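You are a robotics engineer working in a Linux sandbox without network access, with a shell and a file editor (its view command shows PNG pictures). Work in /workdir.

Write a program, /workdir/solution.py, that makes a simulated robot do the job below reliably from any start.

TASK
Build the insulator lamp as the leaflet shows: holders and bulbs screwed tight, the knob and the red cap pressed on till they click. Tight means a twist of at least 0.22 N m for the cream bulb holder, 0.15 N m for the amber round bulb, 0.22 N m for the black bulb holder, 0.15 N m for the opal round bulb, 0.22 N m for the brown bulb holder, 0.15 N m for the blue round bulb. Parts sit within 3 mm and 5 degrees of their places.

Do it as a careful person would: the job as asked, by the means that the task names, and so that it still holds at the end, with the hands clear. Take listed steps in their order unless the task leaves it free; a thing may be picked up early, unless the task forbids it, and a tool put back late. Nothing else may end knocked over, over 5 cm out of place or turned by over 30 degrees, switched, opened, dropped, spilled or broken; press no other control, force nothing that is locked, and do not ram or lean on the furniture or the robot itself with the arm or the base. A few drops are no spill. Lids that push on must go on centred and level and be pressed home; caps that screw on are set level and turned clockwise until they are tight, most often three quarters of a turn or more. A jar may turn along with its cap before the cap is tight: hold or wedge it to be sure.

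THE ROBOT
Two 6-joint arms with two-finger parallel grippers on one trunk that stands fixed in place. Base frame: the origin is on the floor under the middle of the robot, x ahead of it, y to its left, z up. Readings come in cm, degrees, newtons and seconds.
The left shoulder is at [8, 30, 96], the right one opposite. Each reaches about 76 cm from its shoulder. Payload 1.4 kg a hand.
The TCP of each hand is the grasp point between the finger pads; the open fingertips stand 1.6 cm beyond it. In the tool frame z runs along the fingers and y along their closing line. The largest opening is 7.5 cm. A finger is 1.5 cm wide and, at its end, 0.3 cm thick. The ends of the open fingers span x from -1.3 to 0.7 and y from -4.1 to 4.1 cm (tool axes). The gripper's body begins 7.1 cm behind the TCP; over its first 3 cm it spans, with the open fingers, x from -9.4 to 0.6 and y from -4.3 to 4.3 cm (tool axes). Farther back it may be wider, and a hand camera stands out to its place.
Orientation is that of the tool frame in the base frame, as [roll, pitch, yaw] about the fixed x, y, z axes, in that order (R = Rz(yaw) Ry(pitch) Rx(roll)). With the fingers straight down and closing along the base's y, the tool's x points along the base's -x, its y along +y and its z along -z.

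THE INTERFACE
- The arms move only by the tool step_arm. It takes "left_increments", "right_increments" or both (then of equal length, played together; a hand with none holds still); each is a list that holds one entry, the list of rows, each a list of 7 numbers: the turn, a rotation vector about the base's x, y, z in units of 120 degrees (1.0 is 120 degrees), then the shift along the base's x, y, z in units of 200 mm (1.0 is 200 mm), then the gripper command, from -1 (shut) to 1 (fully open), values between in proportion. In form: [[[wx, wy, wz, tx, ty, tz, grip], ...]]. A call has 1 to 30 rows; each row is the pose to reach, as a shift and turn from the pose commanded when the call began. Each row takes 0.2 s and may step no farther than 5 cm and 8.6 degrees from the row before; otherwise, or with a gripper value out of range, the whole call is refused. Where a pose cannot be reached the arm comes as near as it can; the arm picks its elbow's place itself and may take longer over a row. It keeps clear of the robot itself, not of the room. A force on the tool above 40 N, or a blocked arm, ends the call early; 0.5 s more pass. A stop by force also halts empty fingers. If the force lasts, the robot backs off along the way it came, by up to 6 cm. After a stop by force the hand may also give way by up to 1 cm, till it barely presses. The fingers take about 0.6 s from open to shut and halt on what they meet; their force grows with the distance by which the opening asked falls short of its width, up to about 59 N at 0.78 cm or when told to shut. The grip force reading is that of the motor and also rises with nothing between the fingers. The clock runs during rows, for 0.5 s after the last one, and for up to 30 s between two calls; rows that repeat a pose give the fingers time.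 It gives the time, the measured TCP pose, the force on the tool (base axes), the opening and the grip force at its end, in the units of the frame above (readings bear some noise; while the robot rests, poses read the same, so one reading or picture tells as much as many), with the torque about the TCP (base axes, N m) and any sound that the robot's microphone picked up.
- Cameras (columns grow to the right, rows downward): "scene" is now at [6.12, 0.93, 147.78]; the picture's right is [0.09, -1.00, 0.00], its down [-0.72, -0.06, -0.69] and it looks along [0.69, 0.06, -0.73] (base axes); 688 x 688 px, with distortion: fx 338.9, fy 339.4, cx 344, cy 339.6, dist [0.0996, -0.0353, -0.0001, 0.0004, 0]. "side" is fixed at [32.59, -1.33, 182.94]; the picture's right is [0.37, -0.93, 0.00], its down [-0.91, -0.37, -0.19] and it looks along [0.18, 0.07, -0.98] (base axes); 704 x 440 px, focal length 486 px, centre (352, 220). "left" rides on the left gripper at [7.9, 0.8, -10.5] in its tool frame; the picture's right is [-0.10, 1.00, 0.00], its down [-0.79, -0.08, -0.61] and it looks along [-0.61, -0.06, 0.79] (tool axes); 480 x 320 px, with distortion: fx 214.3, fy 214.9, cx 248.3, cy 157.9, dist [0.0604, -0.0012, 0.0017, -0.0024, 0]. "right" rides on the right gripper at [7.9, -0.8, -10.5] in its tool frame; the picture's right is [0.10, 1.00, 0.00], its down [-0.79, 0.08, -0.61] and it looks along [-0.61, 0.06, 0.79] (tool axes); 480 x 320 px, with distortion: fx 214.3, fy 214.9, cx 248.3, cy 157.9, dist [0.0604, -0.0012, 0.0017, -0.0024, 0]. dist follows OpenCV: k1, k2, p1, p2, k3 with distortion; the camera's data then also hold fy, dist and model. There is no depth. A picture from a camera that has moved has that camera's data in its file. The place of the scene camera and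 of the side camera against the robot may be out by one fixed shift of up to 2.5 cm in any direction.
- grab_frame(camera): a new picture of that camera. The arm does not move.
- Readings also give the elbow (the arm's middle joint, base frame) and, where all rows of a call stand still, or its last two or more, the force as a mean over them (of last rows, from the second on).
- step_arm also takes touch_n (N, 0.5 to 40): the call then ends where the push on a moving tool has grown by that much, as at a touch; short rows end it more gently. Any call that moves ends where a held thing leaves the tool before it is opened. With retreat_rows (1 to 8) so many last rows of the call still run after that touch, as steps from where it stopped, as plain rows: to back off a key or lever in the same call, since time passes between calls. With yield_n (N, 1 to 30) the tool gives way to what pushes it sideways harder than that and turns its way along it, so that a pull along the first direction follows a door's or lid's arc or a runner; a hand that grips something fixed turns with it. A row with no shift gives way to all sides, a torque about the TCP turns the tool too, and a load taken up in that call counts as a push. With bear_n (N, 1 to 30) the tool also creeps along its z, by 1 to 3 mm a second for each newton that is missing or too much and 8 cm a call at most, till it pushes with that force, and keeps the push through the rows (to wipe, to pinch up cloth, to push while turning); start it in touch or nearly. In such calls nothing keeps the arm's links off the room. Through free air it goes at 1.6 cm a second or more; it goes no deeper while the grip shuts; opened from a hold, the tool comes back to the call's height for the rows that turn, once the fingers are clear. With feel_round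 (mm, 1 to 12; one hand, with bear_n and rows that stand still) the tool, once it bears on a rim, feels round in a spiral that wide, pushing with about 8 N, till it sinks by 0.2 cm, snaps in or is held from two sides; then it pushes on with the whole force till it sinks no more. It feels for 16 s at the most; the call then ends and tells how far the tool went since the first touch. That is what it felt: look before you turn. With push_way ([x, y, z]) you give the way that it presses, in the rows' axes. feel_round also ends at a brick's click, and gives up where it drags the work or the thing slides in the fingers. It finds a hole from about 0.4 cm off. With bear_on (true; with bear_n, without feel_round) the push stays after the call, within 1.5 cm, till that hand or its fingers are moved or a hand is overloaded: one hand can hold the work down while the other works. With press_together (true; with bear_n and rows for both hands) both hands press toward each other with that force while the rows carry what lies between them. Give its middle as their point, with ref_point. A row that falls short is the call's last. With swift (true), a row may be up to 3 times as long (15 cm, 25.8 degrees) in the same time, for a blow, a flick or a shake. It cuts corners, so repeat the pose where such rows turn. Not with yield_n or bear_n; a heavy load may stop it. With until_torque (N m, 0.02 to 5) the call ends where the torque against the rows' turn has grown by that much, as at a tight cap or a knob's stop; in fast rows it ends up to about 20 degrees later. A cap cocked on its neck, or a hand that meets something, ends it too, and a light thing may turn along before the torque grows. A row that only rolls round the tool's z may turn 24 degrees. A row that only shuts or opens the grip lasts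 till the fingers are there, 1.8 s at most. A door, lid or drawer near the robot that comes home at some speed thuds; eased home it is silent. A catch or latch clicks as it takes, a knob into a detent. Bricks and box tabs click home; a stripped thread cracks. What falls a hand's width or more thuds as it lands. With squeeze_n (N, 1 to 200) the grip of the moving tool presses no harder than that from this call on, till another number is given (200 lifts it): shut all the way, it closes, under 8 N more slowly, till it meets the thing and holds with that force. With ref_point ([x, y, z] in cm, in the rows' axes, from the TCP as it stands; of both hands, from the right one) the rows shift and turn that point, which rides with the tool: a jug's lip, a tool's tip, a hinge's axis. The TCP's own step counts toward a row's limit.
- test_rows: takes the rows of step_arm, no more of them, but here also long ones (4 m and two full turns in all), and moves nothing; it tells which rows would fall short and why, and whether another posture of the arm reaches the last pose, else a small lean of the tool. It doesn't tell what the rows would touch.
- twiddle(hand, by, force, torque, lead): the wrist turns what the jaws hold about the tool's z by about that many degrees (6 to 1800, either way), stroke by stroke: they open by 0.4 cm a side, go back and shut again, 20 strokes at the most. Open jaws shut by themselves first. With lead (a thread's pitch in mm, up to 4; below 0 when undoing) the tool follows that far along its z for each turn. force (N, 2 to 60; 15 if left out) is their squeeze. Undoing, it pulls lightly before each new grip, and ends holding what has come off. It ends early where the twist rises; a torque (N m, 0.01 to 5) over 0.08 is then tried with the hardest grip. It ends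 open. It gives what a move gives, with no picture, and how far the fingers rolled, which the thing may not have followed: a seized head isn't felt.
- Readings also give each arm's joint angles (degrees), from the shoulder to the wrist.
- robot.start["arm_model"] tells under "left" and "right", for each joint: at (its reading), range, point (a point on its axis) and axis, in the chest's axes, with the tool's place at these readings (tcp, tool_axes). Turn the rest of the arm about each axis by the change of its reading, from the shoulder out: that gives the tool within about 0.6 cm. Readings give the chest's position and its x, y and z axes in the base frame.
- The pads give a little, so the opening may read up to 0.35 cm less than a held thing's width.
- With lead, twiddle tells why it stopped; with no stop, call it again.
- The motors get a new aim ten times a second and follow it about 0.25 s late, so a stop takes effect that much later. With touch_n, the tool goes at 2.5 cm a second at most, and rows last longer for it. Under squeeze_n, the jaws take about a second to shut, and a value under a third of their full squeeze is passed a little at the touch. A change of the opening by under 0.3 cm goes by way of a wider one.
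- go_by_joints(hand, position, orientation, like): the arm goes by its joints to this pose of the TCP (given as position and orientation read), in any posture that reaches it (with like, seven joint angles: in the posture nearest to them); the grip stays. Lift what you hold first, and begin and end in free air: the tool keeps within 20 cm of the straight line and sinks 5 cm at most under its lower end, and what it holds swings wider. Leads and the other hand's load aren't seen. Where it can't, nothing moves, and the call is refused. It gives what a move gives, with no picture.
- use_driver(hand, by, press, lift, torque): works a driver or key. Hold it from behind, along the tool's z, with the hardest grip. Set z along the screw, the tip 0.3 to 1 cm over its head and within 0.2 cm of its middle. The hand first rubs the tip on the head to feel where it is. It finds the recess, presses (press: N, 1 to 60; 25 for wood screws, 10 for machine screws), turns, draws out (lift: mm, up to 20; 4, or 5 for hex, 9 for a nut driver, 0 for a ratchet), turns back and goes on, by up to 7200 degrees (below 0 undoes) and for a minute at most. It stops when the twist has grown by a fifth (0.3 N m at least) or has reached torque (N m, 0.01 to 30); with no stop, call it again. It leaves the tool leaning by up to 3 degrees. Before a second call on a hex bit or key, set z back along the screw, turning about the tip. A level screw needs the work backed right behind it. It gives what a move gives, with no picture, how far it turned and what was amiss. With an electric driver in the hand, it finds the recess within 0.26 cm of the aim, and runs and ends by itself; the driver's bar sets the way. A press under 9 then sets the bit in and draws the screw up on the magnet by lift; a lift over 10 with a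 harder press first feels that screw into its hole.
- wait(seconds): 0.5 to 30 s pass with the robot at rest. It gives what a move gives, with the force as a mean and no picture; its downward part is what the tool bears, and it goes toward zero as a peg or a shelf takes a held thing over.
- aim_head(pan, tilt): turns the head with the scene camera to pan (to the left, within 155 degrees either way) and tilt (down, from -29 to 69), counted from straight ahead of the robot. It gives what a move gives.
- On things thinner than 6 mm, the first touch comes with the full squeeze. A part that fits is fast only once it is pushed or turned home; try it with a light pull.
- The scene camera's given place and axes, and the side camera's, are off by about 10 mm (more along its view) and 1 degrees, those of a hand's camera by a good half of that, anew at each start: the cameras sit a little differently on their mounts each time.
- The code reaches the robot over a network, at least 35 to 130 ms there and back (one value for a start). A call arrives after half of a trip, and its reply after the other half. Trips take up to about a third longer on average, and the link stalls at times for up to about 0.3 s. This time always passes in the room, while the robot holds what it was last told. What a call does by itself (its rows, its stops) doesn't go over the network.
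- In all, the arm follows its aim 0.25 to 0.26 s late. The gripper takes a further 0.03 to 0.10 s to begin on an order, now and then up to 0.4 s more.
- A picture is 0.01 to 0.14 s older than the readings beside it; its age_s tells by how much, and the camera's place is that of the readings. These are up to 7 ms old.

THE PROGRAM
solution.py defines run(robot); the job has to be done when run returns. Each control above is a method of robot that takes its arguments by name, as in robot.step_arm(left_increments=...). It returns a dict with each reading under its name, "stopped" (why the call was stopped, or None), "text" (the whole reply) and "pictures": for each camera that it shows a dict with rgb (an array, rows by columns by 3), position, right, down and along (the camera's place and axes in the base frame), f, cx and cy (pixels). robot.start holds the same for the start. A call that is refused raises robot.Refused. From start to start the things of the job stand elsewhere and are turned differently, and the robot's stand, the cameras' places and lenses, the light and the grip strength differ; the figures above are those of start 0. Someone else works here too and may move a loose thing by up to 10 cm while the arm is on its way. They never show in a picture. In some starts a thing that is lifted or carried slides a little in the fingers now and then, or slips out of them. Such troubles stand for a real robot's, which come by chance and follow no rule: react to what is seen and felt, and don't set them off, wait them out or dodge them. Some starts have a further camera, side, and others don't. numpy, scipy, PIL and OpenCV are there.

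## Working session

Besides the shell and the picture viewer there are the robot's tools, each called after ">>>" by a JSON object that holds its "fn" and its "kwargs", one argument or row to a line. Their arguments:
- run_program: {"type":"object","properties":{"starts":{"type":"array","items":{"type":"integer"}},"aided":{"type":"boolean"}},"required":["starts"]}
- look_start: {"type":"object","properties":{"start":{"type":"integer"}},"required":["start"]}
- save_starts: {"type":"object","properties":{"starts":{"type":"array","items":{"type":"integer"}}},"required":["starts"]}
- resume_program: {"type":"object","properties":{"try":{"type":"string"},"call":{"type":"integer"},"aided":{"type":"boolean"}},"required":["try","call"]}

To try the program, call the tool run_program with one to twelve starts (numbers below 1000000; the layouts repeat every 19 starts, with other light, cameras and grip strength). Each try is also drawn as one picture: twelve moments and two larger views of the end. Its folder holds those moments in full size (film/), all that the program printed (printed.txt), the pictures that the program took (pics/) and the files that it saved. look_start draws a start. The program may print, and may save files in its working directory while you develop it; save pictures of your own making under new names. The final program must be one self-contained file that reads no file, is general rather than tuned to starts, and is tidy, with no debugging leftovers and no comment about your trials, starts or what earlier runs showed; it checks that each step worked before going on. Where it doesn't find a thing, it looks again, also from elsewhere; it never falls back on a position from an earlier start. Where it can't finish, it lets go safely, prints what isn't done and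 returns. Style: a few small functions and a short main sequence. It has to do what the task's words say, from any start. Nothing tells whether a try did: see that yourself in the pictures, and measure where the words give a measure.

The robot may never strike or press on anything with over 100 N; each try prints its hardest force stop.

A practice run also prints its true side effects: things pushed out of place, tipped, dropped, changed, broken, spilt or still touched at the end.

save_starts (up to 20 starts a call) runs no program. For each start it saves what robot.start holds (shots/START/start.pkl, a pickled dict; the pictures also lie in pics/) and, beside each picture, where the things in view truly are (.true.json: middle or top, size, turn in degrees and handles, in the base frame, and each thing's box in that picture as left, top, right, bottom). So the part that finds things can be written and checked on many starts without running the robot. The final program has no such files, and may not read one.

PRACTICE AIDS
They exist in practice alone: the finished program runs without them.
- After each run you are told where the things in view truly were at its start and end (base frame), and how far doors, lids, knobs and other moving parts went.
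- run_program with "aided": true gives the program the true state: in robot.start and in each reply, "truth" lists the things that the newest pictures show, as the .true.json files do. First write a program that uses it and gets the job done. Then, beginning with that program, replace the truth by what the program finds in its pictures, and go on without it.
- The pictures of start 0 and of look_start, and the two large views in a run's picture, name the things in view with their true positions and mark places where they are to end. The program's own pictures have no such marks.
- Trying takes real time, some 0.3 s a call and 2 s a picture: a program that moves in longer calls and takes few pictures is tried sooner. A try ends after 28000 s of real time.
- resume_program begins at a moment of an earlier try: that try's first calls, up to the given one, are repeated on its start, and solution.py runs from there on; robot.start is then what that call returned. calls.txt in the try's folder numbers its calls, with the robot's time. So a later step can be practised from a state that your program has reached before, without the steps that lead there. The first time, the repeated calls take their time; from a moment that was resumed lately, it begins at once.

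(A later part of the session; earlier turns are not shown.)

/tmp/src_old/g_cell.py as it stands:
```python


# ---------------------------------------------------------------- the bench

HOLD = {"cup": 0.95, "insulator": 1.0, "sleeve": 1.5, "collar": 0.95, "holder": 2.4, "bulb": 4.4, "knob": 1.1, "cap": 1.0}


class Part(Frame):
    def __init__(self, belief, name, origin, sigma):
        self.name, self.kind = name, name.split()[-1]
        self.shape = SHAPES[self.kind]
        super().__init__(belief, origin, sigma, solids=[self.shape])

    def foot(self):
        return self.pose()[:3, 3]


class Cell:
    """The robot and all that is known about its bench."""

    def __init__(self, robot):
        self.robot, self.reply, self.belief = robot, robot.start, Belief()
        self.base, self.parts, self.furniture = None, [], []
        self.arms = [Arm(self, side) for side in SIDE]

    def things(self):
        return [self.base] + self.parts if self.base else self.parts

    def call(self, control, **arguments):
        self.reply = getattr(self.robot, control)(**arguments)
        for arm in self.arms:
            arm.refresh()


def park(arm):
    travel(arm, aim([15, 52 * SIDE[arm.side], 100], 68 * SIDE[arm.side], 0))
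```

```bash
cd /workdir && cat src/e_plan.py src/g_cell.py
```

```text
# ---------------------------------------------------------------- room for the hands

def cloud(corners, spacing):
    """Points on all lines between the corners of a solid."""
    corners = np.array(corners, float)
    points = np.vstack([np.linspace(a, b, int(norm(a - b) / spacing) + 2) for a in corners for b in corners])
    return points[np.unique(np.rint(points / spacing), axis=0, return_index=True)[1]]


def balls(points, radius):
    return np.c_[points, np.full(len(points), radius)]


FINGER = balls(np.vstack([FINGER_CORNERS, cloud(FINGER_CORNERS, 1.0)]), 0)
PALM = np.vstack([
    balls(cloud([(x, y, z) for x in (-8.6, -0.2) for y in (-3.7, 3.7) for z in (-7.9, -9.5)], 1.7), 1.0),
    balls([(-4.4, 0, -12), (-4.4, 0, -16)], 4.2),
    balls([(2.5, 0, -11), (5.5, 0, -11.5), (8.4, -0.8, -11.2), (8.4, 0.8, -11.2)], 1.7)])
OWN_BODY = [0, 0, 1, 0, 16.5, 41, 2, 88.5]
SIGHT = np.linspace((7.9, 0, -10.5), (1.8, 0, -1.8), 6)
BERTH = {"bulb": 0.7, "holder": 0.3}


def hand_balls(opening):
    one = FINGER + [0, opening / 2, 0, 0]
    return np.vstack([one, one * [1, -1, 1, 1], PALM])


def footprint(thing, solid):
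    """An upright rounded box round a solid: x, y, its heading's cosine and sine, half sizes, rounding and top."""
    T = thing.pose()
    if isinstance(solid, Block):
        return [*apply(T, solid.centre)[:2], *T[:2, 0], *solid.half[:2], 0, T[2, 3] + solid.centre[2] + solid.half[2]]
    centre, axis = apply(T, solid.centre), T[:3, 2]
    lean, berth = norm(axis[:2]), BERTH.get(thing.kind, 0) * (not thing.parent and axis[2] > 0.9)
    return [*centre[:2], *unit(axis[:2] + 1e-6), lean * solid.height / 2, 0, solid.radius + berth,
            centre[2] + abs(axis[2]) * solid.height / 2 + lean * solid.radius + berth / 2]


class Room:
    """The things that an arm has to keep clear of."""

    def __init__(self, cell, leave_out=None):
        things = [thing for thing in [cell.base, cell.rack] + cell.parts if thing is not leave_out]
        self.boxes = np.array([OWN_BODY] + [footprint(thing, solid) for thing in things for solid in thing.solids])
        self.bench = cell.bench

    def gaps(self, spheres):
        """The least gap between these spheres and each thing, the table and what leans at its back."""
        x, y, z, radius = spheres.T
        boxes = self.boxes[self.boxes[:, 7] > (z - radius).min() - 3]
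        cx, cy, c, s, a, b, rounding, top = boxes.T[..., None]
        along, across = abs((x - cx) * c + (y - cy) * s) - a, abs((y - cy) * c - (x - cx) * s) - b
        aside = np.hypot(np.maximum(along, 0), np.maximum(across, 0)) + np.minimum(np.maximum(along, across), 0) - rounding
        back = np.maximum(self.bench.at(self.bench.to_back, spheres[:, :3]) + 0.25 * np.maximum(z - TABLE - 8, 0), z - TABLE - 30)
        return np.r_[(np.maximum(aside, z - top) - radius).min(1), (z - radius).min() - TABLE, (back - radius).min()]

    def arm_gaps(self, arm, tool, joints, hand):
        """The gaps round an arm with the spheres hand on its tool."""
        heading, upper, elbow = joints[:3] * DEG
        lengths = np.linspace(0, FOREARM, 6)
        out, up = (UPPER_ARM * f(upper) + lengths * f(upper + elbow) for f in (np.sin, np.cos))
        forearm = shoulder(arm.side) + np.c_[np.outer(out + 2, [np.cos(heading), np.sin(heading)]), up]
        return self.gaps(np.vstack([np.c_[apply(tool, hand[:, :3]), hand[:, 3]], balls(forearm, 4.2)]))

    def costs(self, arm, tools, opening, lift):
        """How awkward it is to come down to each of these poses; infinite if it is out of reach or touches something."""
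        joints = arm.wrist.joints_for(np.array([tools, raised(tools, lift)]))
        spare = np.minimum(joints - LOWEST, HIGHEST - joints).min(axis=(0, 2))
        costs, hand = np.full(len(tools), np.inf), hand_balls(opening)
        for k in np.nonzero((spare > 1) & (abs(tools[:, 2, 1]) < 0.15))[0]:
            gaps = self.arm_gaps(arm, raised(tools[k], 0.5), joints[0, k], hand)
            if gaps.min() > 0.3:
                blind = self.gaps(balls(apply(raised(tools[k], lift - 4), SIGHT), 0.4)).min() < 0
                costs[k] = 3 * np.exp(-spare[k] / 6) + 4 * np.exp(-np.square(gaps / 0.9)).sum() + norm(joints[0, k, 4:]) / 200 + 2 * blind
        for T in arm.shunned:
            costs += 3 * np.exp(-np.square(norm((tools - T)[:, :3] @ [0, 0, -12, 1], axis=1) / 6))
        return costs


def travel(arm, target):
    """Takes the arm to a pose, over all that is in the way; the other arm makes room first."""
    if arm.cell.busy not in (None, arm):
        park(arm.cell.busy)
    arm.cell.busy = arm
    room, hand = Room(arm.cell, arm.held), hand_balls(max(arm.opening, arm.reading("width")))
    if arm.held:
        rim = Round.SPOKES[::6] * arm.held.shape.radius
        hand = np.vstack([hand, balls(apply(arm.held.origin, np.vstack([rim, rim + Z * arm.held.shape.height, [0, 0, 0]])), 0)])

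    def gap(path):
        return min(room.arm_gaps(arm, arm.wrist.frames_for(joints)[-1], joints, hand).min()
                   for a, b in zip(path, path[1:]) for joints in np.linspace(a, b, int(abs(b - a).max() / 2.5) + 2))

    def via(T, height, inward):
        way = (shoulder(arm.side) - T[:3, 3]) * [1, 1, 0]
        shift = unit(way) * np.clip(norm(way) - 32, 0, inward) + Z * max(height - T[2, 3], 0)
        return np.clip(arm.wrist.joints_for(pose(shift) @ T), LOWEST, HIGHEST)

    start, end = arm.wrist.joints, arm.wrist.joints_for(target)
    wanted = min(2.5, 0.8 * gap([start, start]), 0.8 * gap([end, end]))
    best = -np.inf, None
    for height, inward in [(0, 0), (12, 0), (16, 0), (20, 0), (16, 8), (24, 0), (22, 8), (29, 0), (28, 8), (34, 5), (34, 15)]:
        path = [start, via(arm.pose(), TABLE + height, inward), via(target, TABLE + height, inward), end]
        best = max(best, (min(gap(path), gap(path[1:3]) - (height > 0)), path), key=lambda each: each[0])
        if best[0] >= wanted:
            break
    if best[0] < wanted: log('  tight travel %.1f of %.1f' % (best[0], wanted)) #D
    arm.run(best[1][1:], rest=2)


def home(side):
    return aim([15, 52 * SIDE[side], 100], 68 * SIDE[side], 0)


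def park(arm):
    travel(arm, home(arm.side))
    arm.cell.busy = None


# ---------------------------------------------------------------- choosing holds

# Heights above a part's foot at which the pads may take it, the better one first.
HOLDS = {"cup": [0.95], "insulator": [1.0, 2.8], "sleeve": [1.5, 2.4], "collar": [0.95], "holder": [2.6, 4.3],
         "bulb": [4.7, 5.6], "knob": [1.1], "cap": [1.0]}
SCREWED = {"holder": 1620, "bulb": 860}
PAD = np.array([0.2, 0, 1.0])
HOVER = 6
SPINS = np.array([pose(turn=-Z * angle) for angle in range(0, 360, 5)])
Hold = namedtuple("Hold", "cost arm grip")


def grips(kind):
    """Poses of the tool against a part, each with what it costs to depart from the usual one."""
    return [(aim(Z * height, 0, tilt) @ pose(-PAD), abs(tilt - 30) / 60 + max(tilt - 40, 0) / 20 / height + 0.4 * k)
            for k, height in enumerate(HOLDS[kind]) for tilt in range(-40, 81, 5)]


def opening_for(part, play=0.6):
    return 2 * (part.shape.radius + play)


def best_hold(room, arm, part, at, grip, lift=HOVER, sweep=0):
    """The best way round for a grip on a part that is at a pose and is to be turned clockwise by sweep."""
    costs = room.costs(arm, at @ SPINS @ grip, opening_for(part), lift)
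    costs = np.mean([np.roll(costs, -k) for k in range(sweep // 5 + 1)], axis=0)
    return Hold(costs.min(), arm, SPINS[costs.argmin()] @ grip)


def seat_of(cell, step):
    return cell.base.pose() @ pose(PEGS[step.peg].at + Z * step.seat)


def entry_of(step):
    """How far above its seat a part meets its peg."""
    return 2.8 if kind_of(step.name) == "bulb" else PEGS[step.peg].height - step.seat


def seat_hold(room, arm, part, step, grip):
    return best_hold(room, arm, part, seat_of(arm.cell, step), grip, entry_of(step) + 3, 40 * (part.kind in SCREWED))


def free_spots(cell, near):
    """Poses on the bare table with room all round, the handiest first."""
    bench = cell.bench
    spots = CELLS[::2, ::2][bench.distance_to(~bench.bare)[::2, ::2] > 4]
    reach = np.max([norm(spots - shoulder(side) * [1, 1, 0] - Z * TABLE, axis=1) for side in SIDE], axis=0)
    chosen = []
    for spot in spots[np.argsort(np.maximum(reach, 50) + 0.05 * norm(spots - near, axis=1))]:
        if len(chosen) < 10 and spot[0] > 28 and all(norm(spot - other) > 4 for other in chosen) and cell.free(spot, 4):
            chosen.append(spot)
    return [pose(spot) for spot in chosen]


def plan_fetch(cell, step, part):
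    """The cost and the hold for picking a part up, and the spot where it must change hands or grips, if any."""
    room = Room(cell, part)
    ways = [(arm, *grip) for arm in cell.arms for grip in grips(part.kind)]
    picks = [best_hold(room, arm, part, part.pose(), grip) for arm, grip, _ in ways]
    fetch = np.array([pick.cost + extra / 3 for pick, (_, _, extra) in zip(picks, ways)])
    place = np.array([seat_hold(room, arm, part, step, grip).cost + extra for arm, grip, extra in ways])
    best = (fetch + place).min(), picks[(fetch + place).argmin()], None
    for spot in free_spots(cell, seat_of(cell, step)[:3, 3]):
        if best[0] > fetch.min() + place.min() + 3:
            there = np.array([best_hold(room, arm, part, spot, grip).cost if min(a, b) < np.inf else np.inf
                              for (arm, grip, _), a, b in zip(ways, fetch, place)])
            best = min(best, ((fetch + there).min() + (there + place).min() + 2, picks[(fetch + there).argmin()], spot), key=lambda each: each[0])
    return best


def plan_stroke(cell, part):
    """The hold from which a part on its peg can be turned far and safely, and that angle."""
    room, best = Room(cell, part), (np.inf, None, 0)
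    for arm in cell.arms:
        for grip, extra in grips(part.kind)[10::2]:
            costs = room.costs(arm, part.pose() @ SPINS @ grip, opening_for(part), 3)
            for sweep in range(30, 151, 10):
                window = np.array([np.roll(costs, -k) for k in range(sweep // 5 + 1)])
                totals = window.mean(0) + 0.3 * window.max(0) + 250 / sweep + extra / 2 + 0.2 * (arm is not cell.busy)
                if totals.min() < best[0]:
                    best = totals.min(), Hold(totals.min(), arm, SPINS[totals.argmin()] @ grip), sweep
    return best[1:]


# ---------------------------------------------------------------- the bench

class Cell:
    """The robot and all that is known about its bench."""

    def __init__(self, robot):
        self.robot, self.reply, self.belief = robot, robot.start, Belief()
        self.base, self.rack = Thing(self.belief, "base", BASE), Thing(self.belief, "rack", RACK)
        self.parts = [Thing(self.belief, step.name, [SHAPES[kind_of(step.name)]]) for step in STEPS]
        self.arms = [Arm(self, side) for side in SIDE]
        self.head = self.bench = self.busy = None
        self.clicked = False

    def things(self):
        return [thing for thing in [self.base, self.rack] + self.parts if thing.seen]

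    def call(self, control, **arguments):
        try:
            self.reply = getattr(self.robot, control)(**arguments)
        except self.robot.Refused as refusal:
            raise Trouble(refusal) from None
        for arm in self.arms:
            arm.refresh()
        sounds = re.findall("snap|click|pop", str(self.reply.get("heard")))
        if sounds:
            self.clicked = sounds[-1] != "pop"
        return self.reply["stopped"]

    def free(self, point, margin):
        """Whether nothing that is known stands within this margin of a point on the table."""
        point = point * [1, 1, 0] + Z * (TABLE + 1)
        return all(thing.shape.distance(apply(inv(thing.pose()), point)) > margin for thing in self.things())

    def doubt(self, view):
        """Gives up the loose parts that a picture should show and does not."""
        for part, fit in view.fits.items():
            if part in self.parts and not part.parent and fit.share > 0.75 and lacks(view, part):
                log('  doubt', part.name, part.foot(), '%.2f %.2f' % (fit.quality, merit(view, part.name, fit))) #D
                part.seen = False
                view.things.remove(part)

    def search(self, view):
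        """Looks in a picture for the parts that are missing."""
        def allowed(point, slack):
            return self.bench.at(self.bench.off_top, point) <= 1 + slack and (slack or self.free(point, 0.7))

        missing = [part for part in self.parts if not part.seen]
        found = [each for name in sorted({part.name for part in missing}) for each in sightings(view, name, pose(), allowed) if each.worth > 0.38]
        if found:
            assign(view, missing, found)
        for part in missing: log('  found' if part.seen else '  missing', part.name, part.foot()) #D

    def glance(self):
        """Takes stock with the head camera."""
        if self.busy:
            park(self.busy)
        picture = self.robot.grab_frame(camera="scene")["pictures"]["scene"]
        self.head = self.head or Camera(self.belief, camera_pose(picture), [1.6, 1.6, 1.8, 0.8, 0.8, 0.8])
        view = View(picture, self.head, self.things())
        view.balance(CELLS[self.bench.bare] if self.bench else CELLS[26:50, 36:96].reshape(-1, 3))
        view.track_all([thing for thing in self.things() if not thing.parent])
        for thing, find in ((self.base, find_base), (self.rack, find_rack)):
            if thing not in view.fits or view.fits[thing].quality < 0.45:
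                quality, T = best_fit(view, thing, find(view), spread(0.7, 0.7, 0, 0, 0, 3))
                log('  find', thing.name, quality, T is not None and T[:2, 3]) #D
                if quality > 0.42:
                    view.enter(thing, T)
        self.bench = self.bench or Bench(view)
        self.doubt(view)
        self.search(view)
        self.bench = Bench(view)
        return view


# Where a hand looks from: its heading from the shoulder, distance, height, turn and tilt.
LOOKOUTS = [(-25, 30, 22, 0, 0), (5, 32, 20, -35, 10), (-50, 36, 20, 35, 15), (-25, 40, 21, 0, 35), (0, 26, 19, 10, -12), (-60, 32, 19, -10, -5)]


def look_round(arm):
    """Looks over the bench from several sides, which also calibrates the arm."""
    for heading, distance, height, turn, tilt in LOOKOUTS:
        heading, turn = SIDE[arm.side] * np.array([heading, turn])
        point = apply(pose([*shoulder(arm.side)[:2], TABLE + height], Z * heading), X * distance)
        travel(arm, aim(point, heading + turn, tilt))
        view = arm.look()
        arm.cell.doubt(view)
        arm.cell.search(view)
        log('lookout', len(view.fits), '%.2f' % np.mean([f.quality for f in view.fits.values()] + [.7])) #D


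def survey(cell):
    for arm in cell.arms:
        arm.run([arm.wrist.joints_for(home(arm.side))])
    cell.call("aim_head", pan=0, tilt=56)
    cell.glance()
    for arm in cell.arms[::-1]:
        look_round(arm)
```

```bash
cd /workdir && cat src/h_hand.py src/m_main.py src/z_dev.py
```

```text
# ---------------------------------------------------------------- picking up and setting down

def pad_height(part):
    return Z * apply(inv(part.origin), PAD)[2]


def slack(part, slide, pivot):
    """The covariance of a held part that may have slid and pivoted between the pads."""
    pads = adjoint(pose(pad_height(part)))
    return pads @ spread(slide, slide / 3, slide, pivot / 3, pivot, 0) @ pads.T


def upright(arm, foot):
    """The pose of the tool that stands the held part upright at foot."""
    T = arm.held.pose()
    return pose(foot, unit(np.cross(T[:3, 2], Z)) * np.arccos(min(T[2, 2], 1)) / DEG) @ pose(-T[:3, 3]) @ arm.pose()


def see_held(arm):
    """Looks, and finds out how the held part now sits in the fingers."""
    part, view = arm.held, arm.look()
    o = part.origin #D
    part.loosen(slack(part, 0.015, 0.3))
    fit = view.track(part)
    quality = fit.quality if fit else 0
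    pivots = [0] if quality > 0.55 else [0, -14, 14, -28, 28, -45, 45, -65, 65]
    better, T = best_fit(view, part, [part.pose() @ turned(pose(), pad_height(part), Y * a) for a in pivots], slack(part, 0.4, 6))
    if better > max(quality + 0.12, 0.45):
        part.attach(arm.wrist, inv(arm.pose()) @ T, slack(part, 0.2, 4))
        view.track(part)
        log('  SLID') #D
    dev_held(arm, view, o, quality, better) #D
    if max(quality, better) < 0.35:
        raise Trouble(f"the {part.name} does not show in the fingers")
    return view


def close_on(arm, part, grip):
    """Comes to a grip on a part that is close by, and shuts the fingers on it."""
    arm.settle(part.pose() @ grip, 0.15)
    view = arm.look()
    if lacks(view, part):
        dev_look(arm, view, part) #D
        raise Trouble(f"the {part.name} is not between the fingers")
    arm.settle(part.pose() @ grip, 0.15)
    miss = (part.pose() @ grip - arm.pose())[:3, 3]
    log('  at', miss, part in view.fits and '%.2f' % view.fits[part].quality, state(arm)) #D
    if norm(miss) > 0.5:
        raise Trouble(f"the hand does not get to the {part.name}")
    if abs(arm.jaws(0) - 2 * part.shape.radius + 0.1) > 0.4:
        raise Trouble(f"the fingers did not shut on the {part.name}")


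def reach_for(hold, part):
    """Comes down over a part, after making sure that it and its neighbours are still where they were."""
    arm, cell = hold.arm, hold.arm.cell
    arm.opening = opening_for(part)
    travel(arm, raised(part.pose() @ hold.grip, HOVER))
    (part.parent or part).loosen(sliding(part.pose(), 0.3, 1))
    view = arm.look()
    dev_look(arm, view, part) #D
    if not shows(view, part) or any(lacks(view, other) for other in cell.parts if not other.parent and norm(other.foot() - part.foot()) < 10):
        raise Trouble(f"the {part.name} or a neighbour is not where it was")
    goal = part.pose() @ hold.grip
    if Room(cell, part).arm_gaps(arm, raised(goal, 0.5), arm.wrist.joints_for(goal), hand_balls(arm.opening)).min() < 0.1:
        raise Trouble(f"there is too little room round the {part.name}")
    arm.follow(raised(goal, HOVER - 1), raised(goal, 3), step=1.5)
    arm.follow(raised(goal, 2.5), raised(goal, 1), step=1)
    arm.follow(goal, step=0.7)


def pick(hold, part):
    arm = hold.arm
    log('PICK', part.name, arm.side, part.foot(), 'cost %.2f' % hold.cost, tilt_yaw(part.pose() @ hold.grip)) #D
    arm.shunned.append(part.pose() @ hold.grip)
    reach_for(hold, part)
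    close_on(arm, part, hold.grip)
    arm.shunned.pop()
    seen = inv(arm.pose()) @ part.pose()
    axis = unit(seen[:3, 2] * [1, 0, 1])
    origin = pose(seen[:3, 3] * [1, 0, 1], Y * np.arctan2(axis[0], axis[2]) / DEG)
    part.attach(arm.wrist, origin, spread(*[0] * 6), keep=(1, 0, 1, 0, 1, 0))
    part.loosen(slack(part, 0.08, 2))
    arm.held = part
    arm.follow(raised(arm.pose(), HOVER))
    see_held(arm)


def let_go(arm, parent, origin, noise):
    """Opens the fingers; the part is then taken to be at origin on its parent."""
    part = arm.held
    arm.relax()
    arm.held = None
    part.attach(parent, origin, noise, keep=(parent is None,) * 2 + (0,) * 4)
    arm.jaws(opening_for(part, 0.5))


def withdraw(arm, part):
    """Lifts the open hand off a part, and checks that the part stays."""
    arm.follow(raised(arm.pose(), HOVER))
    view = arm.look()
    dev_look(arm, view, part) #D
    if lacks(view, part):
        raise Trouble(f"the {part.name} did not stay where it was put")


def set_down(arm, wanted=None):
    """Puts the held part on the table: at the wanted spot, or else at a free one, leaning a little if it must."""
    part, room = arm.held, Room(arm.cell, arm.held)
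    spots = free_spots(arm.cell, part.foot()) + ([] if wanted is None else [wanted])
    for lean in (0, 7, -7, 15, -15):
        grip = pose(Z * part.shape.radius * np.sin(abs(lean) * DEG), Y * lean) @ inv(part.origin)
        holds = [(best_hold(room, arm, part, spot, grip), spot) for spot in spots]
        hold, spot = min(holds, key=lambda each: each[0].cost + 5 * (each[1] is not wanted))
        if hold.cost < np.inf:
            break
    else:
        raise Trouble(f"there is no place to put the {part.name}")
    log('SET DOWN', part.name, spot[:3, 3], 'cost %.2f' % hold.cost, lean, spot is wanted) #D
    place = spot @ hold.grip @ part.origin
    travel(arm, raised(spot @ hold.grip, HOVER))
    for height in (2, 0.5):
        see_held(arm)
        arm.follow(raised(place, height) @ inv(part.origin), step=1.5)
    for _ in range(3):
        above = part.foot()[2] - place[2, 3]
        if above > 0.05:
            arm.strain[:] = 0
            arm.follow(raised(arm.pose(), -above - 0.1), step=0.3)
    log('  down', part.foot(), part.pose()[:2, 2] / DEG, arm.strain, state(arm)) #D
    arm.strain[:] = 0
    stand = pose((part.foot() - place[:3, 3]) * [1, 1, 0]) @ spot
    let_go(arm, None, stand, sliding(stand, 0.15, 2))
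    withdraw(arm, part)


# ---------------------------------------------------------------- fitting parts

# How far above its seat a part stops until it is pressed or screwed.
CATCH = {"holder": 0.45, "bulb": 0.9, "cap": 0.3, "knob": 0.4}
TWIST = 0.45


def height_on(cell, step, part):
    return part.foot()[2] - seat_of(cell, step)[2, 3]


def line_up(arm, step):
    """Brings the held part upright just over its peg, by sight."""
    cell = arm.cell
    cell.base.loosen(sliding(cell.base.pose(), 0.1, 0.3))
    offset = dev_offset() #D
    for height in (1.1, 0.4):
        view = see_held(arm)
        lamp = [fit.quality for thing, fit in view.fits.items() if cell.base in (thing, thing.parent)]
        if not lamp or np.mean(lamp) < 0.42:
            raise Trouble("the base is not where it was")
        over = seat_of(cell, step)[:3, 3] + Z * (entry_of(step) + height)
        over = over + offset #D
        arm.follow(upright(arm, over), step=0.8)
    for _ in range(3):
        if norm((arm.held.foot() - over)[:2]) > 0.1:
            arm.follow(upright(arm, over))
    log('  lined up', arm.held.foot() - over, state(arm)) #D
    arm.strain[:] = 0


def wiggle(arm, foot, radius, push):
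    """Sends the held part to foot by way of a circle round it, with a light push down."""
    circle = [*Round.SPOKES[::48 // PAR['rows']] * radius, X * radius] if radius else []
    joints = arm.wrist.joints_for(np.array([upright(arm, foot + offset) for offset in circle + [0, 0]]))
    arm.send([chain(arm.side, each + arm.give(-push * Z, foot))[-1] for each in joints], firm=True)


def sink(arm, step):
    """Lowers the held part on its peg, wiggling it ever wider where it catches; tells whether it went down."""
    part, seat, catch, radius = arm.held, seat_of(arm.cell, step)[:3, 3], CATCH.get(arm.held.kind, 0), 0
    seat = seat + PAR['offset'] #D
    for _ in range(20):
        height = height_on(arm.cell, step, part)
        lead = PAR['lead'] if height > entry_of(step) - 1.2 else 2.5
        goal = max(height - lead, catch - 0.1)
        wiggle(arm, seat + Z * goal, radius, PAR['push'] * bool(radius))
        now = height_on(arm.cell, step, part)
        log('    sink %.2f' % goal, part.foot() - seat + PAR['offset'], 'r %.1f' % radius, arm.reading('force'), part.pose()[:2, 2] / DEG) #D
        if now < catch + 0.3:
            return True
        radius = 0 if now < height - 0.25 else radius + 0.2
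        if radius > 0.9:
            break
    return False


def holds_fast(arm):
    """Whether the held part resists a light pull."""
    arm.relax()
    before = arm.pose()[2, 3]
    arm.follow(raised(arm.pose(), 1.1), step=0.6)
    log('  pull', arm.pose()[2, 3] - before, state(arm)) #D
    return arm.pose()[2, 3] < before + 0.6


def press_home(arm, step):
    """Presses ever harder, straight down the peg, until the part clicks."""
    part, arm.cell.clicked = arm.held, False
    for _ in range(9):
        over = seat_of(arm.cell, step)[:3, 3] + Z * height_on(arm.cell, step, part)
        arm.run([arm.wrist.joints_for(between(arm.pose(), upright(arm, over), 0.7)) + arm.give(-2.5 * Z, part.foot())], 0.4)
        log('    press', part.foot() - seat_of(arm.cell, step)[:3, 3], part.pose()[:2, 2] / DEG, arm.strain, state(arm)) #D
        if arm.cell.clicked or norm((part.foot() - over)[:2]) > 0.5 or norm(arm.reading("force")) > 27:
            break
    arm.relax(keep=0.15)
    log('    relaxed', state(arm)) #D
    return arm.cell.clicked


def swing(arm, part, angle, sinking=0.0, **options):
    """Swings the hand about a part's upright axis; tells how far it went and whether a twist stopped it."""
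    start, shares = arm.pose(), np.linspace(0, 1, int(abs(angle) / 4) + 2)[1:]
    tools = np.array([raised(turned(start, part.foot(), Z * angle * share), -sinking * share) for share in shares])
    stopped = arm.run(arm.wrist.joints_for(tools), **options)
    return rotvec(arm.pose() @ inv(start))[2], stopped


def start_thread(arm, step):
    arm.follow(raised(arm.pose(), -0.5))
    swing(arm, arm.held, -40, step=1)
    log('  started', arm.held.foot() - seat_of(arm.cell, step)[:3, 3], state(arm)) #D
    return holds_fast(arm)


def fit_on(arm, step):
    """Puts the held part on its peg. Gives up, with the part in the hand, if this grip cannot do it."""
    cell, part = arm.cell, arm.held
    fasten = start_thread if part.kind in SCREWED else press_home if part.kind in CATCH else None
    for _ in range(3):
        hold = seat_hold(Room(cell, part), arm, part, step, inv(part.origin))
        dev_par(); log('FIT', step, PAR['lead'], PAR['push'], PAR['rows'], 'cost %.2f' % hold.cost, tilt_yaw(seat_of(cell, step) @ hold.grip)) #D
        if hold.cost == np.inf:
            break
        travel(arm, raised(seat_of(cell, step) @ hold.grip, entry_of(step) + 2.5))
        line_up(arm, step)
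        dev_mark(cell, 'lined') #D
        if sink(arm, step) and (not fasten or fasten(arm, step)):
            left = CATCH[part.kind] * (part.kind in SCREWED) if fasten else 0
            let_go(arm, cell.base, pose(PEGS[step.peg].at + Z * (step.seat + left)), spread(0.05, 0.05, 0.1, 0.3, 0.3, 0))
            part.step = step
            withdraw(arm, part)
            return True
        arm.relax()
        arm.follow(raised(arm.pose(), max(entry_of(step) + 2 - height_on(cell, step, part), 0)), step=1)
        see_held(arm)
    return False


def tighten(cell, part):
    """Screws a part down, stroke by stroke, until two strokes in a row end at the twist."""
    hold, sweep = plan_stroke(cell, part)
    if not hold:
        raise Trouble(f"no hand can turn the {part.name}")
    log('TIGHTEN', part.name, hold.arm.side, 'cost %.2f' % hold.cost, sweep, tilt_yaw(part.pose() @ hold.grip)) #D
    arm, lead, total, stopped = hold.arm, CATCH[part.kind] / SCREWED[part.kind], 0, False
    reach_for(hold, part)
    while total < 1.7 * SCREWED[part.kind]:
        close_on(arm, part, hold.grip)
        arm.strain[:] = 0
        sinking = np.clip(height_on(cell, part.step, part), 0, lead * sweep)
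        (angle, stopped), stopped_before = swing(arm, part, -sweep, sinking, until_torque=TWIST), stopped
        log('  stroke %.0f total %.0f height %.2f' % (angle, total - angle, height_on(cell, part.step, part)), stopped, arm.strain, state(arm)) #D
        part.correct(np.r_[Z * sinking * angle / sweep, 0, 0, 0])
        part.loosen(spread(0, 0, 0.03, 0, 0, 0))
        cell.base.loosen(sliding(cell.base.pose(), 0.03, 0.2))
        arm.relax()
        arm.jaws(opening_for(part, 0.5))
        total -= angle
        if stopped and stopped_before and angle > -35:
            return withdraw(arm, part)
        swing(arm, part, rotvec(part.pose() @ hold.grip @ inv(arm.pose()))[2])
    raise Trouble(f"the {part.name} does not get tight")


# ---------------------------------------------------------------- the job

ATTEMPTS = 6


def loose_parts(cell, name):
    """The parts of this name that stand on the table; they are looked for if none is known."""
    for look in [cell.glance] + [lambda arm=arm: look_round(arm) for arm in cell.arms] + [None]:
        parts = [part for part in cell.parts if part.name == name and part.seen and not part.parent]
        if parts and cell.base.seen:
            return parts
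        if not look:
            raise Trouble(f"the {name if cell.base.seen else 'base'} is nowhere to be seen")
        look()


def mount(cell, step):
    """Gets the part of a step onto its peg, by way of the table where one grip cannot do it."""
    for _ in range(4):
        plans = [(*plan_fetch(cell, step, part), part) for part in loose_parts(cell, step.name)]
        cost, hold, spot, part = min(plans, key=lambda plan: plan[0])
        if cost == np.inf:
            raise Trouble(f"no hand can fetch the {step.name}")
        pick(hold, part)
        if spot is None and fit_on(hold.arm, step):
            return part
        set_down(hold.arm, spot)
    raise Trouble(f"the {step.name} does not go on")


def clear_hands(cell):
    """Puts down or lets go of what the hand at work has, and parks it."""
    arm = cell.busy
    if arm:
        if not arm.held:
            arm.jaws(max(arm.opening, arm.reading("width") + 1))
        arm.follow(raised(arm.pose(), np.clip(TABLE + 20 - arm.pose()[2, 3], 0, 12)))
        if arm.held:
            set_down(arm)
        park(arm)


def do_step(cell, step):
    """Does one step of the leaflet; after a trouble it takes stock and goes on from what it finds."""
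    for attempt in range(ATTEMPTS):
        try:
            if attempt:
                clear_hands(cell)
                cell.glance()
            part = next((part for part in cell.parts if part.step == step), None) or mount(cell, step)
            if part.kind in SCREWED:
                tighten(cell, part)
            return True
        except Trouble as trouble:
            print(f"{step.name}: {trouble}")
            log('TROUBLE', step.name, trouble) #D
    return False


# ---- DEV harness
import pickle, time, os, glob, traceback
np.set_printoptions(precision=2,suppress=True,linewidth=200)
_LOG=open('dbg.txt','w'); _TRACE=open('trace.pkl','wb')
def log(*a):
    _LOG.write(' '.join(map(str,a))+'\n'); _LOG.flush()
class Spy:
    def __init__(s,robot): s.r=robot; s.start=robot.start; s.Refused=robot.Refused; s.n=0; s.truth=robot.start.get('truth'); s.pics=0
    def __getattr__(s,k):
        f=getattr(s.r,k)
        def g(**kw):
            r=f(**kw); s.n+=1
            pickle.dump((s.n,k,kw,{a:b for a,b in r.items() if a not in('pictures','text','truth','arm_model')},k=='grab_frame' and camera_pose(r['pictures'][kw['camera']])),_TRACE); _TRACE.flush()
            if k=='grab_frame':
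                s.truth=r.get('truth'); s.pic=r['pictures'][kw['camera']]; s.pics+=1
            else:
                ex=[l for l in r['text'].split('\n') if l.strip() and not l.startswith(('stops so far','clock','left_','right_','chest','head','left joints','right joints')) and 'torque grew' not in l]
                if ex: log(f'   #{s.n} >',' / '.join(ex)[:300])
            return r
        return g
def state(arm):
    return f"#{arm.cell.robot.n} t{arm.cell.reply['clock']:.0f} F{arm.reading('force')} T{arm.reading('wrist_torque')} w{arm.reading('width')} g{arm.reading('gripper_force')}"
def short(n): return n.replace(' bulb holder',' holder').replace(' round','').replace('oak lamp ','')
def truth_of(cell,name,near):
    c=[t for t in cell.robot.truth or [] if short(t['name'])==name]
    return min(c,key=lambda t:norm(np.array(t['centre'])-near)) if c else None
def tr(cell,part):
    t=truth_of(cell,part.name,part.foot()); b=truth_of(cell,'base',part.foot())
    if not t: return ''
    e=apply(part.pose(),part.shape.centre)-t['centre']
    return f"err{e} tilt {t['tilt']} z {t['foot_top_z'][0]}"+(f" base err{cell.base.foot()[:2]-b['centre'][:2]}" if b else '')
def tilt_yaw(T): v=T[:3,1]; yaw=np.degrees(np.arctan2(-v[0],v[1])); return 'tilt %.0f yaw %.0f'%(np.degrees(np.arctan2(T[:2,2]@[np.cos(yaw*DEG),np.sin(yaw*DEG)],-T[2,2])),yaw)
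def snap(view,name,s=2):
    im=cv2.resize(np.clip(view.rgb,0,255).astype(np.uint8),None,fx=s,fy=s,interpolation=cv2.INTER_CUBIC)
    for t in view.things:
        m,sp,sh=view.outline(t,t.pose())
        for u,v in (view.project(apply(inv(view.camera.pose())@t.pose(),m))+.5)*s-.5: cv2.circle(im,(int(round(u)),int(round(v))),0,(255,0,255),-1)
    cv2.imwrite(name+'.jpg',im[:,:,::-1])
def qs(view): return ' '.join('%s%.0f'%(t.name[0]+t.kind[0],f.quality*100) for t,f in view.fits.items() if t.parent or t.name=='base')+' n%d'%len(view.fits)
def dev_held(arm,view,o,q,better):
    part=arm.held; d=inv(o)@part.origin; cell=arm.cell; snap(view,f'v{cell.robot.n}')
    log(f'  held #{cell.robot.n} q %.2f/%.2f'%(q,better),'moved',d[:3,3],rotvec(d)[:2],'axis',part.pose()[:2,2]/DEG,tr(cell,part),qs(view))
def dev_look(arm,view,part):
    cell=arm.cell; snap(view,f'v{cell.robot.n}'); f=view.fits.get(part)
    log(f'  look #{cell.robot.n}',f and 'q %.2f m %.2f s %.2f'%(f.quality,merit(view,part.name,f),f.share),part.origin[:3,3],tr(cell,part),qs(view))
def dev_mark(cell,name): pass
PAR=dict(lead=.7,push=1,rows=8,offset=np.zeros(3)); RNG=np.random.default_rng(os.getpid())
def dev_par():
    PAR['lead'],PAR['push']=[(.8,0),(.6,1),(.6,2),(.9,1)][RNG.integers(4)]; PAR['rows']=int(RNG.choice([6,12])); PAR['offset']=Round.SPOKES[RNG.integers(48)]*RNG.choice([0,.15])
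def dev_offset(): log('  offset',PAR['offset']); return PAR['offset']
CLASSES=('Cell','Arm','Thing','Frame','Camera','Wrist','Belief','Round','Block','Bench','Step')
def checkpoint(cell,name):
    robot=cell.robot; cell.robot=None; rep=cell.reply; cell.reply={k:v for k,v in rep.items() if k!='pictures'}
    class P(pickle.Pickler):
        def persistent_id(s,o):
            return o.__name__ if isinstance(o,type) and globals().get(o.__name__) is o and o.__name__ in CLASSES else None
    with open(f'ck_{name}_{robot.n}.pkl','wb') as f: P(f).dump((robot.n,cell))
    cell.robot=robot; cell.reply=rep; log('CHECKPOINT',name,'call',robot.n,'clock',rep['clock'])
def restore(robot,path):
    class U(pickle.Unpickler):
        def persistent_load(s,n): return globals()[n]
    robot.n,cell=U(open(path,'rb')).load(); cell.robot=robot; log('restored',cell.reply['clock'],robot.start.get('clock')); return cell
def dev_run(robot,steps,ck=None):
    pickle.dump({k:v for k,v in robot.start.items()},open('start.pkl','wb')); robot=Spy(robot); t0=time.time()
    try:
        if ck: cell=restore(robot,ck)
        else: cell=Cell(robot); survey(cell); log(cell.arms[0].wrist.errors[:6],cell.arms[1].wrist.errors[:6])
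        for k in steps:
            log('======',k,STEPS[k],'real %.0f'%(time.time()-t0)); checkpoint(cell,k)
            if not do_step(cell,STEPS[k]): print('FAILED',k); log('FAILED',k); break
        checkpoint(cell,'end'); clear_hands(cell); snap(cell.glance(),'end'); log('END',cell.reply['clock'],'real %.0f'%(time.time()-t0))
    except Exception: log(traceback.format_exc()); print('CRASH')
```

```bash
cd /workdir && cat dev/ins.py dev/cl.py dev/rp.py dev/ed.py && ls dev runs | head -120
```

```text
import sys,re,glob,numpy as np,collections
R=[]
for f in sorted(glob.glob(f'/workdir/runs/{sys.argv[1]}_*/dbg.txt')):
    cur=None
    for l in open(f):
        if l.startswith('FIT'):
            m=re.match(r"FIT Step\(name='(.*?)'.*?\) (\S+) (\S+) (\S+) cost \S+ tilt (\S+)",l); cur=dict(f=f[-10:-8],name=m[1],par=(m[2],m[3],m[4]),tilt=int(m[5]),s=[],ok=False,slid=False,off=0); R.append(cur)
        elif cur is not None:
            if l.startswith('  offset'): cur['off']=np.linalg.norm(np.array(l.split('[')[1].split(']')[0].split(),float))>.1
            if l.startswith('    sink'): m=re.match(r'\s+sink (\S+) \[(.*?)\] r (\S+)',l); cur['s'].append((float(m[3]),*map(float,m[2].split())))
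            if l.startswith('  look'): cur['ok']=True; cur=None
            elif l.startswith('  SLID') and cur['s']: cur['slid']=True
            elif l.startswith(('SET','PICK','TROUBLE')): cur=None
R=[r for r in R if r['s']]
for r in R: r['rmax']=max(s[0] for s in r['s'])
def tab(key):
    D=collections.defaultdict(list)
    for r in R: D[key(r)].append(r)
    for k in sorted(D): 
        v=D[k]; print(k,len(v),'ok by radius',[sum(r['ok'] and abs(r['rmax']-x)<.01 for r in v) for x in (0,.2,.4,.6,.8)],'fail',sum(not r['ok'] for r in v),'slid',sum(r['slid'] for r in v))
tab(lambda r:r['name']); print(); R0=R; R=[r for r in R0 if 'knob' not in r['name']]; tab(lambda r:r['par'][:2]); tab(lambda r:r['par'][2]); tab(lambda r:r['off']); print('knob'); R=[r for r in R0 if 'knob' in r['name']]; tab(lambda r:r['par'][:2]); tab(lambda r:r['f'])
if len(sys.argv)>2:
    for r in R0:
        if not r['ok'] and re.search(sys.argv[2],r['f']+r['name']): print(r['f'],r['name'],r['par'],r['tilt'],' '.join('(%.2f %.2f %.2f)'%s[1:] for s in r['s'][:6]))
"compact log: cl.py run_dir [from_step to_step]"
import sys,re
L=open(sys.argv[1]+'/dbg.txt').read().split('\n'); a,b=(int(sys.argv[2]),int(sys.argv[3])) if len(sys.argv)>3 else (0,99)
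k=-1; out=''; held=None; sink=None; st=[]
def sq(s): return re.sub(r'\s+',' ',s).replace('[ ','[').replace(' ]',']')
for l in L:
    if l.startswith('======'): k=int(l.split()[1])
    if not a<=k<=b: continue
    if not l.startswith('  stroke') and not l.startswith('  at') and st: out+='\n   strokes '+' '.join(st); st=[]
    if l.startswith('CHECK'): m=l.split(); out+=f'\n== {m[1]} #{m[3]} t{float(m[5]):.0f}'
    elif l.startswith(('PICK','TIGHTEN','SET')): out+='\n '+sq(l)
    elif l.startswith('FIT'): out+='\n  FIT '+sq(l.split(')')[1])
    elif l.startswith('  held'): held=l
    elif l.startswith('  lined'):
        m=re.search(r'#(\d+) q (\S+).*?(err(\[.*?\]) tilt (\d+).*base err(\[.*?\]))?[^\[\]]*$',held)
        import numpy as np
        m2=re.search(r'err\[(.*?)\] tilt (\d+).*base err\[(.*?)\]',held)
        out+=f' #{m[1]} q{m[2][:4]}'
        if m2: out+=' rel%s t%s'%(np.round(np.array(m2[1].split(),float)[:2]-np.array(m2[3].split(),float),2),m2[2])
    elif l.startswith('    sink'): sink=l
    elif l.startswith('  stroke'): m=l.split(); st.append(m[1][1:]+('!' if m[6]=='True' else ''))
    elif l.startswith(('TROUBLE','FAILED','END','   #','  SLID','  tight','  doubt','  find','  pull','Traceback')) or 'Error' in l: out+=' | '+sq(l)[:110]
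    if sink and not l.startswith('    sink'): out+=' '+sq(sink.split(']')[0])+']'; sink=None
print(out)
"replay a run offline: load(run, sol) -> namespace G and a robot that gives the logged replies"
import sys,os,pickle,json,glob,re,numpy as np,cv2
class Stop(BaseException): pass
def picture(path):
    p=json.load(open(path[:-4]+'.json')); p['rgb']=cv2.imread(path)[:,:,::-1].copy(); return p
def trace(run):
    out=[]
    with open(run+'/trace.pkl','rb') as f:
        while True:
            try: out.append(pickle.load(f))
            except EOFError: return out
class Replay:
    class Refused(Exception): pass
    def __init__(s,run,stop=10**9):
        s.run,s.stop,s.T,s.k=run,stop,trace(run),0
        s.start=pickle.load(open(run+'/start.pkl','rb')) if os.path.exists(run+'/start.pkl') else pickle.load(open('/workdir/runs/010_start%s/log.pkl'%run.split('start')[1],'rb'))[0]
        s.files=dict(zip([t[0] for t in s.T if t[1]=='grab_frame'],[f for f in sorted(glob.glob(run+'/pics/*.png'),key=lambda f:int(os.path.basename(f).split('_')[0])) if not os.path.basename(f).startswith('000')]))
        s.first=s.T[0][0]
    def seek(s,n): s.k=n+1-s.first
    def __getattr__(s,name):
        def f(**kw):
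            n,k,kw0,r,_=s.T[s.k]
            if n>s.stop: raise Stop
            if k!=name: raise Stop(f'diverged at {n}: {name} vs {k}')
            s.k+=1; r=dict(r,text='')
            if k=='grab_frame': r['pictures']={kw0['camera']:picture(s.files[n])}
            return r
        return f
def load(sol):
    os.makedirs('/tmp/fk',exist_ok=True); os.chdir('/tmp/fk')
    ns={'__name__':'sol'}; exec(compile(open(sol).read(),sol,'exec'),ns); ns['checkpoint']=lambda *a:0; ns['snap']=lambda *a:0
    return type('G',(),{'__getattr__':lambda s,k:ns[k],'ns':ns})()
def at_step(G,run,step,stop):
    R=Replay(run,stop); spy=G.Spy(R); cell=G.restore(spy,glob.glob(f'{run}/ck_{step}_*.pkl')[0]); R.seek(spy.n); return cell
import re
def sub(path,a,b):
    path='/workdir/src/'+path; s=open(path).read(); assert s.count(a)==1,(path,s.count(a),a); open(path,'w').write(s.replace(a,b))
def func(path,name,new):
    "replace a top-level function or a method"
    path='/workdir/src/'+path; s=open(path).read(); m=re.search(r'^( *)def '+name+r'\(.*?\n(?=\n*(?:\1def |\1@|[^\s]|\Z))',s,re.S|re.M); assert m,name
    ind=m[1]; lines=s[m.start():].split('\n'); k=1
    while k<len(lines) and (not lines[k].strip() or lines[k].startswith(ind+' ')): k+=1
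    while not lines[k-1].strip(): k-=1
    open(path,'w').write(s[:m.start()]+new.strip('\n')+'\n'+'\n'.join(lines[k:]))
dev:
C12left.pkl
C12right.pkl
C17left.pkl
C17right.pkl
C2left.pkl
C2right.pkl
D.pkl
D2.pkl
cam.py
cl.py
core.py
e1.py
e2.py
e3.py
ed.py
fake.py
fit0.py
ins.py
kin.py
l.txt
ld.py
lib0.py
r.py
r.txt
rp.py
t1.py
t2.py
t3.py
t4.py
t5.py
t6.py
t7.py
u1.py
u10.py
u11.py
u12.py
u13.py
u14.py
u15.py
u16.py
u17.py
u18.py
u2.py
u3.py
u4.py
u5.py
u6.py
u7.py
u8.py
u9.py
vw.py
x1.py
x2.py
x3.py
x4.py
x5.py
x6.py

runs:
002_start0
003_start9
004_start0
005_start12
005_start17
005_start2
006_start17
007_start17
008_start17
009_start17
010_start19
010_start20
010_start21
010_start22
010_start23
010_start24
010_start25
010_start26
010_start27
010_start28
011_start21
011_start22
012_start21
012_start22
012_start23
013_start21
013_start22
013_start23
013_start25
014_start29
014_start30
014_start31
014_start32
014_start33
014_start34
014_start35
014_start36
014_start37
014_start38
sol013.py
sol014.py
```

```bash
cd /workdir && python dev/ins.py 014 2>&1 | cut -c1-220 | head -150
```

```text
black knob 97 ok by radius [2, 3, 3, 1, 0] fail 88 slid 0
brass cup 33 ok by radius [11, 9, 1, 4, 1] fail 7 slid 0
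brown insulator 9 ok by radius [0, 6, 1, 1, 0] fail 1 slid 0
copper sleeve 8 ok by radius [1, 6, 1, 0, 0] fail 0 slid 0
green insulator 8 ok by radius [2, 4, 1, 0, 0] fail 1 slid 0
red cap 11 ok by radius [4, 5, 1, 0, 0] fail 1 slid 0
steel collar 10 ok by radius [3, 2, 2, 0, 0] fail 3 slid 0
white insulator 20 ok by radius [2, 7, 3, 3, 0] fail 5 slid 1

('0.6', '1') 23 ok by radius [4, 13, 1, 1, 0] fail 4 slid 0
('0.6', '2') 23 ok by radius [5, 11, 2, 4, 0] fail 1 slid 0
('0.8', '0') 36 ok by radius [8, 8, 6, 2, 0] fail 12 slid 1
('0.9', '1') 17 ok by radius [6, 7, 1, 1, 1] fail 1 slid 0
12 55 ok by radius [14, 25, 2, 3, 0] fail 11 slid 0
6 44 ok by radius [9, 14, 8, 5, 1] fail 7 slid 1
False 38 ok by radius [8, 13, 2, 6, 0] fail 9 slid 1
True 61 ok by radius [15, 26, 8, 2, 1] fail 9 slid 0
knob
('0.6', '1') 19 ok by radius [1, 1, 0, 0, 0] fail 17 slid 0
('0.6', '2') 25 ok by radius [0, 1, 1, 0, 0] fail 23 slid 0
('0.8', '0') 20 ok by radius [1, 0, 1, 0, 0] fail 18 slid 0
('0.9', '1') 33 ok by radius [0, 1, 1, 1, 0] fail 30 slid 0
29 1 ok by radius [1, 0, 0, 0, 0] fail 0 slid 0
30 1 ok by radius [0, 1, 0, 0, 0] fail 0 slid 0
31 29 ok by radius [0, 0, 0, 1, 0] fail 28 slid 0
32 6 ok by radius [0, 0, 1, 0, 0] fail 5 slid 0
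33 15 ok by radius [0, 0, 0, 0, 0] fail 15 slid 0
34 3 ok by radius [0, 0, 1, 0, 0] fail 2 slid 0
35 35 ok by radius [0, 1, 0, 0, 0] fail 34 slid 0
36 1 ok by radius [0, 0, 1, 0, 0] fail 0 slid 0
37 2 ok by radius [1, 0, 0, 0, 0] fail 1 slid 0
38 4 ok by radius [0, 1, 0, 0, 0] fail 3 slid 0
```

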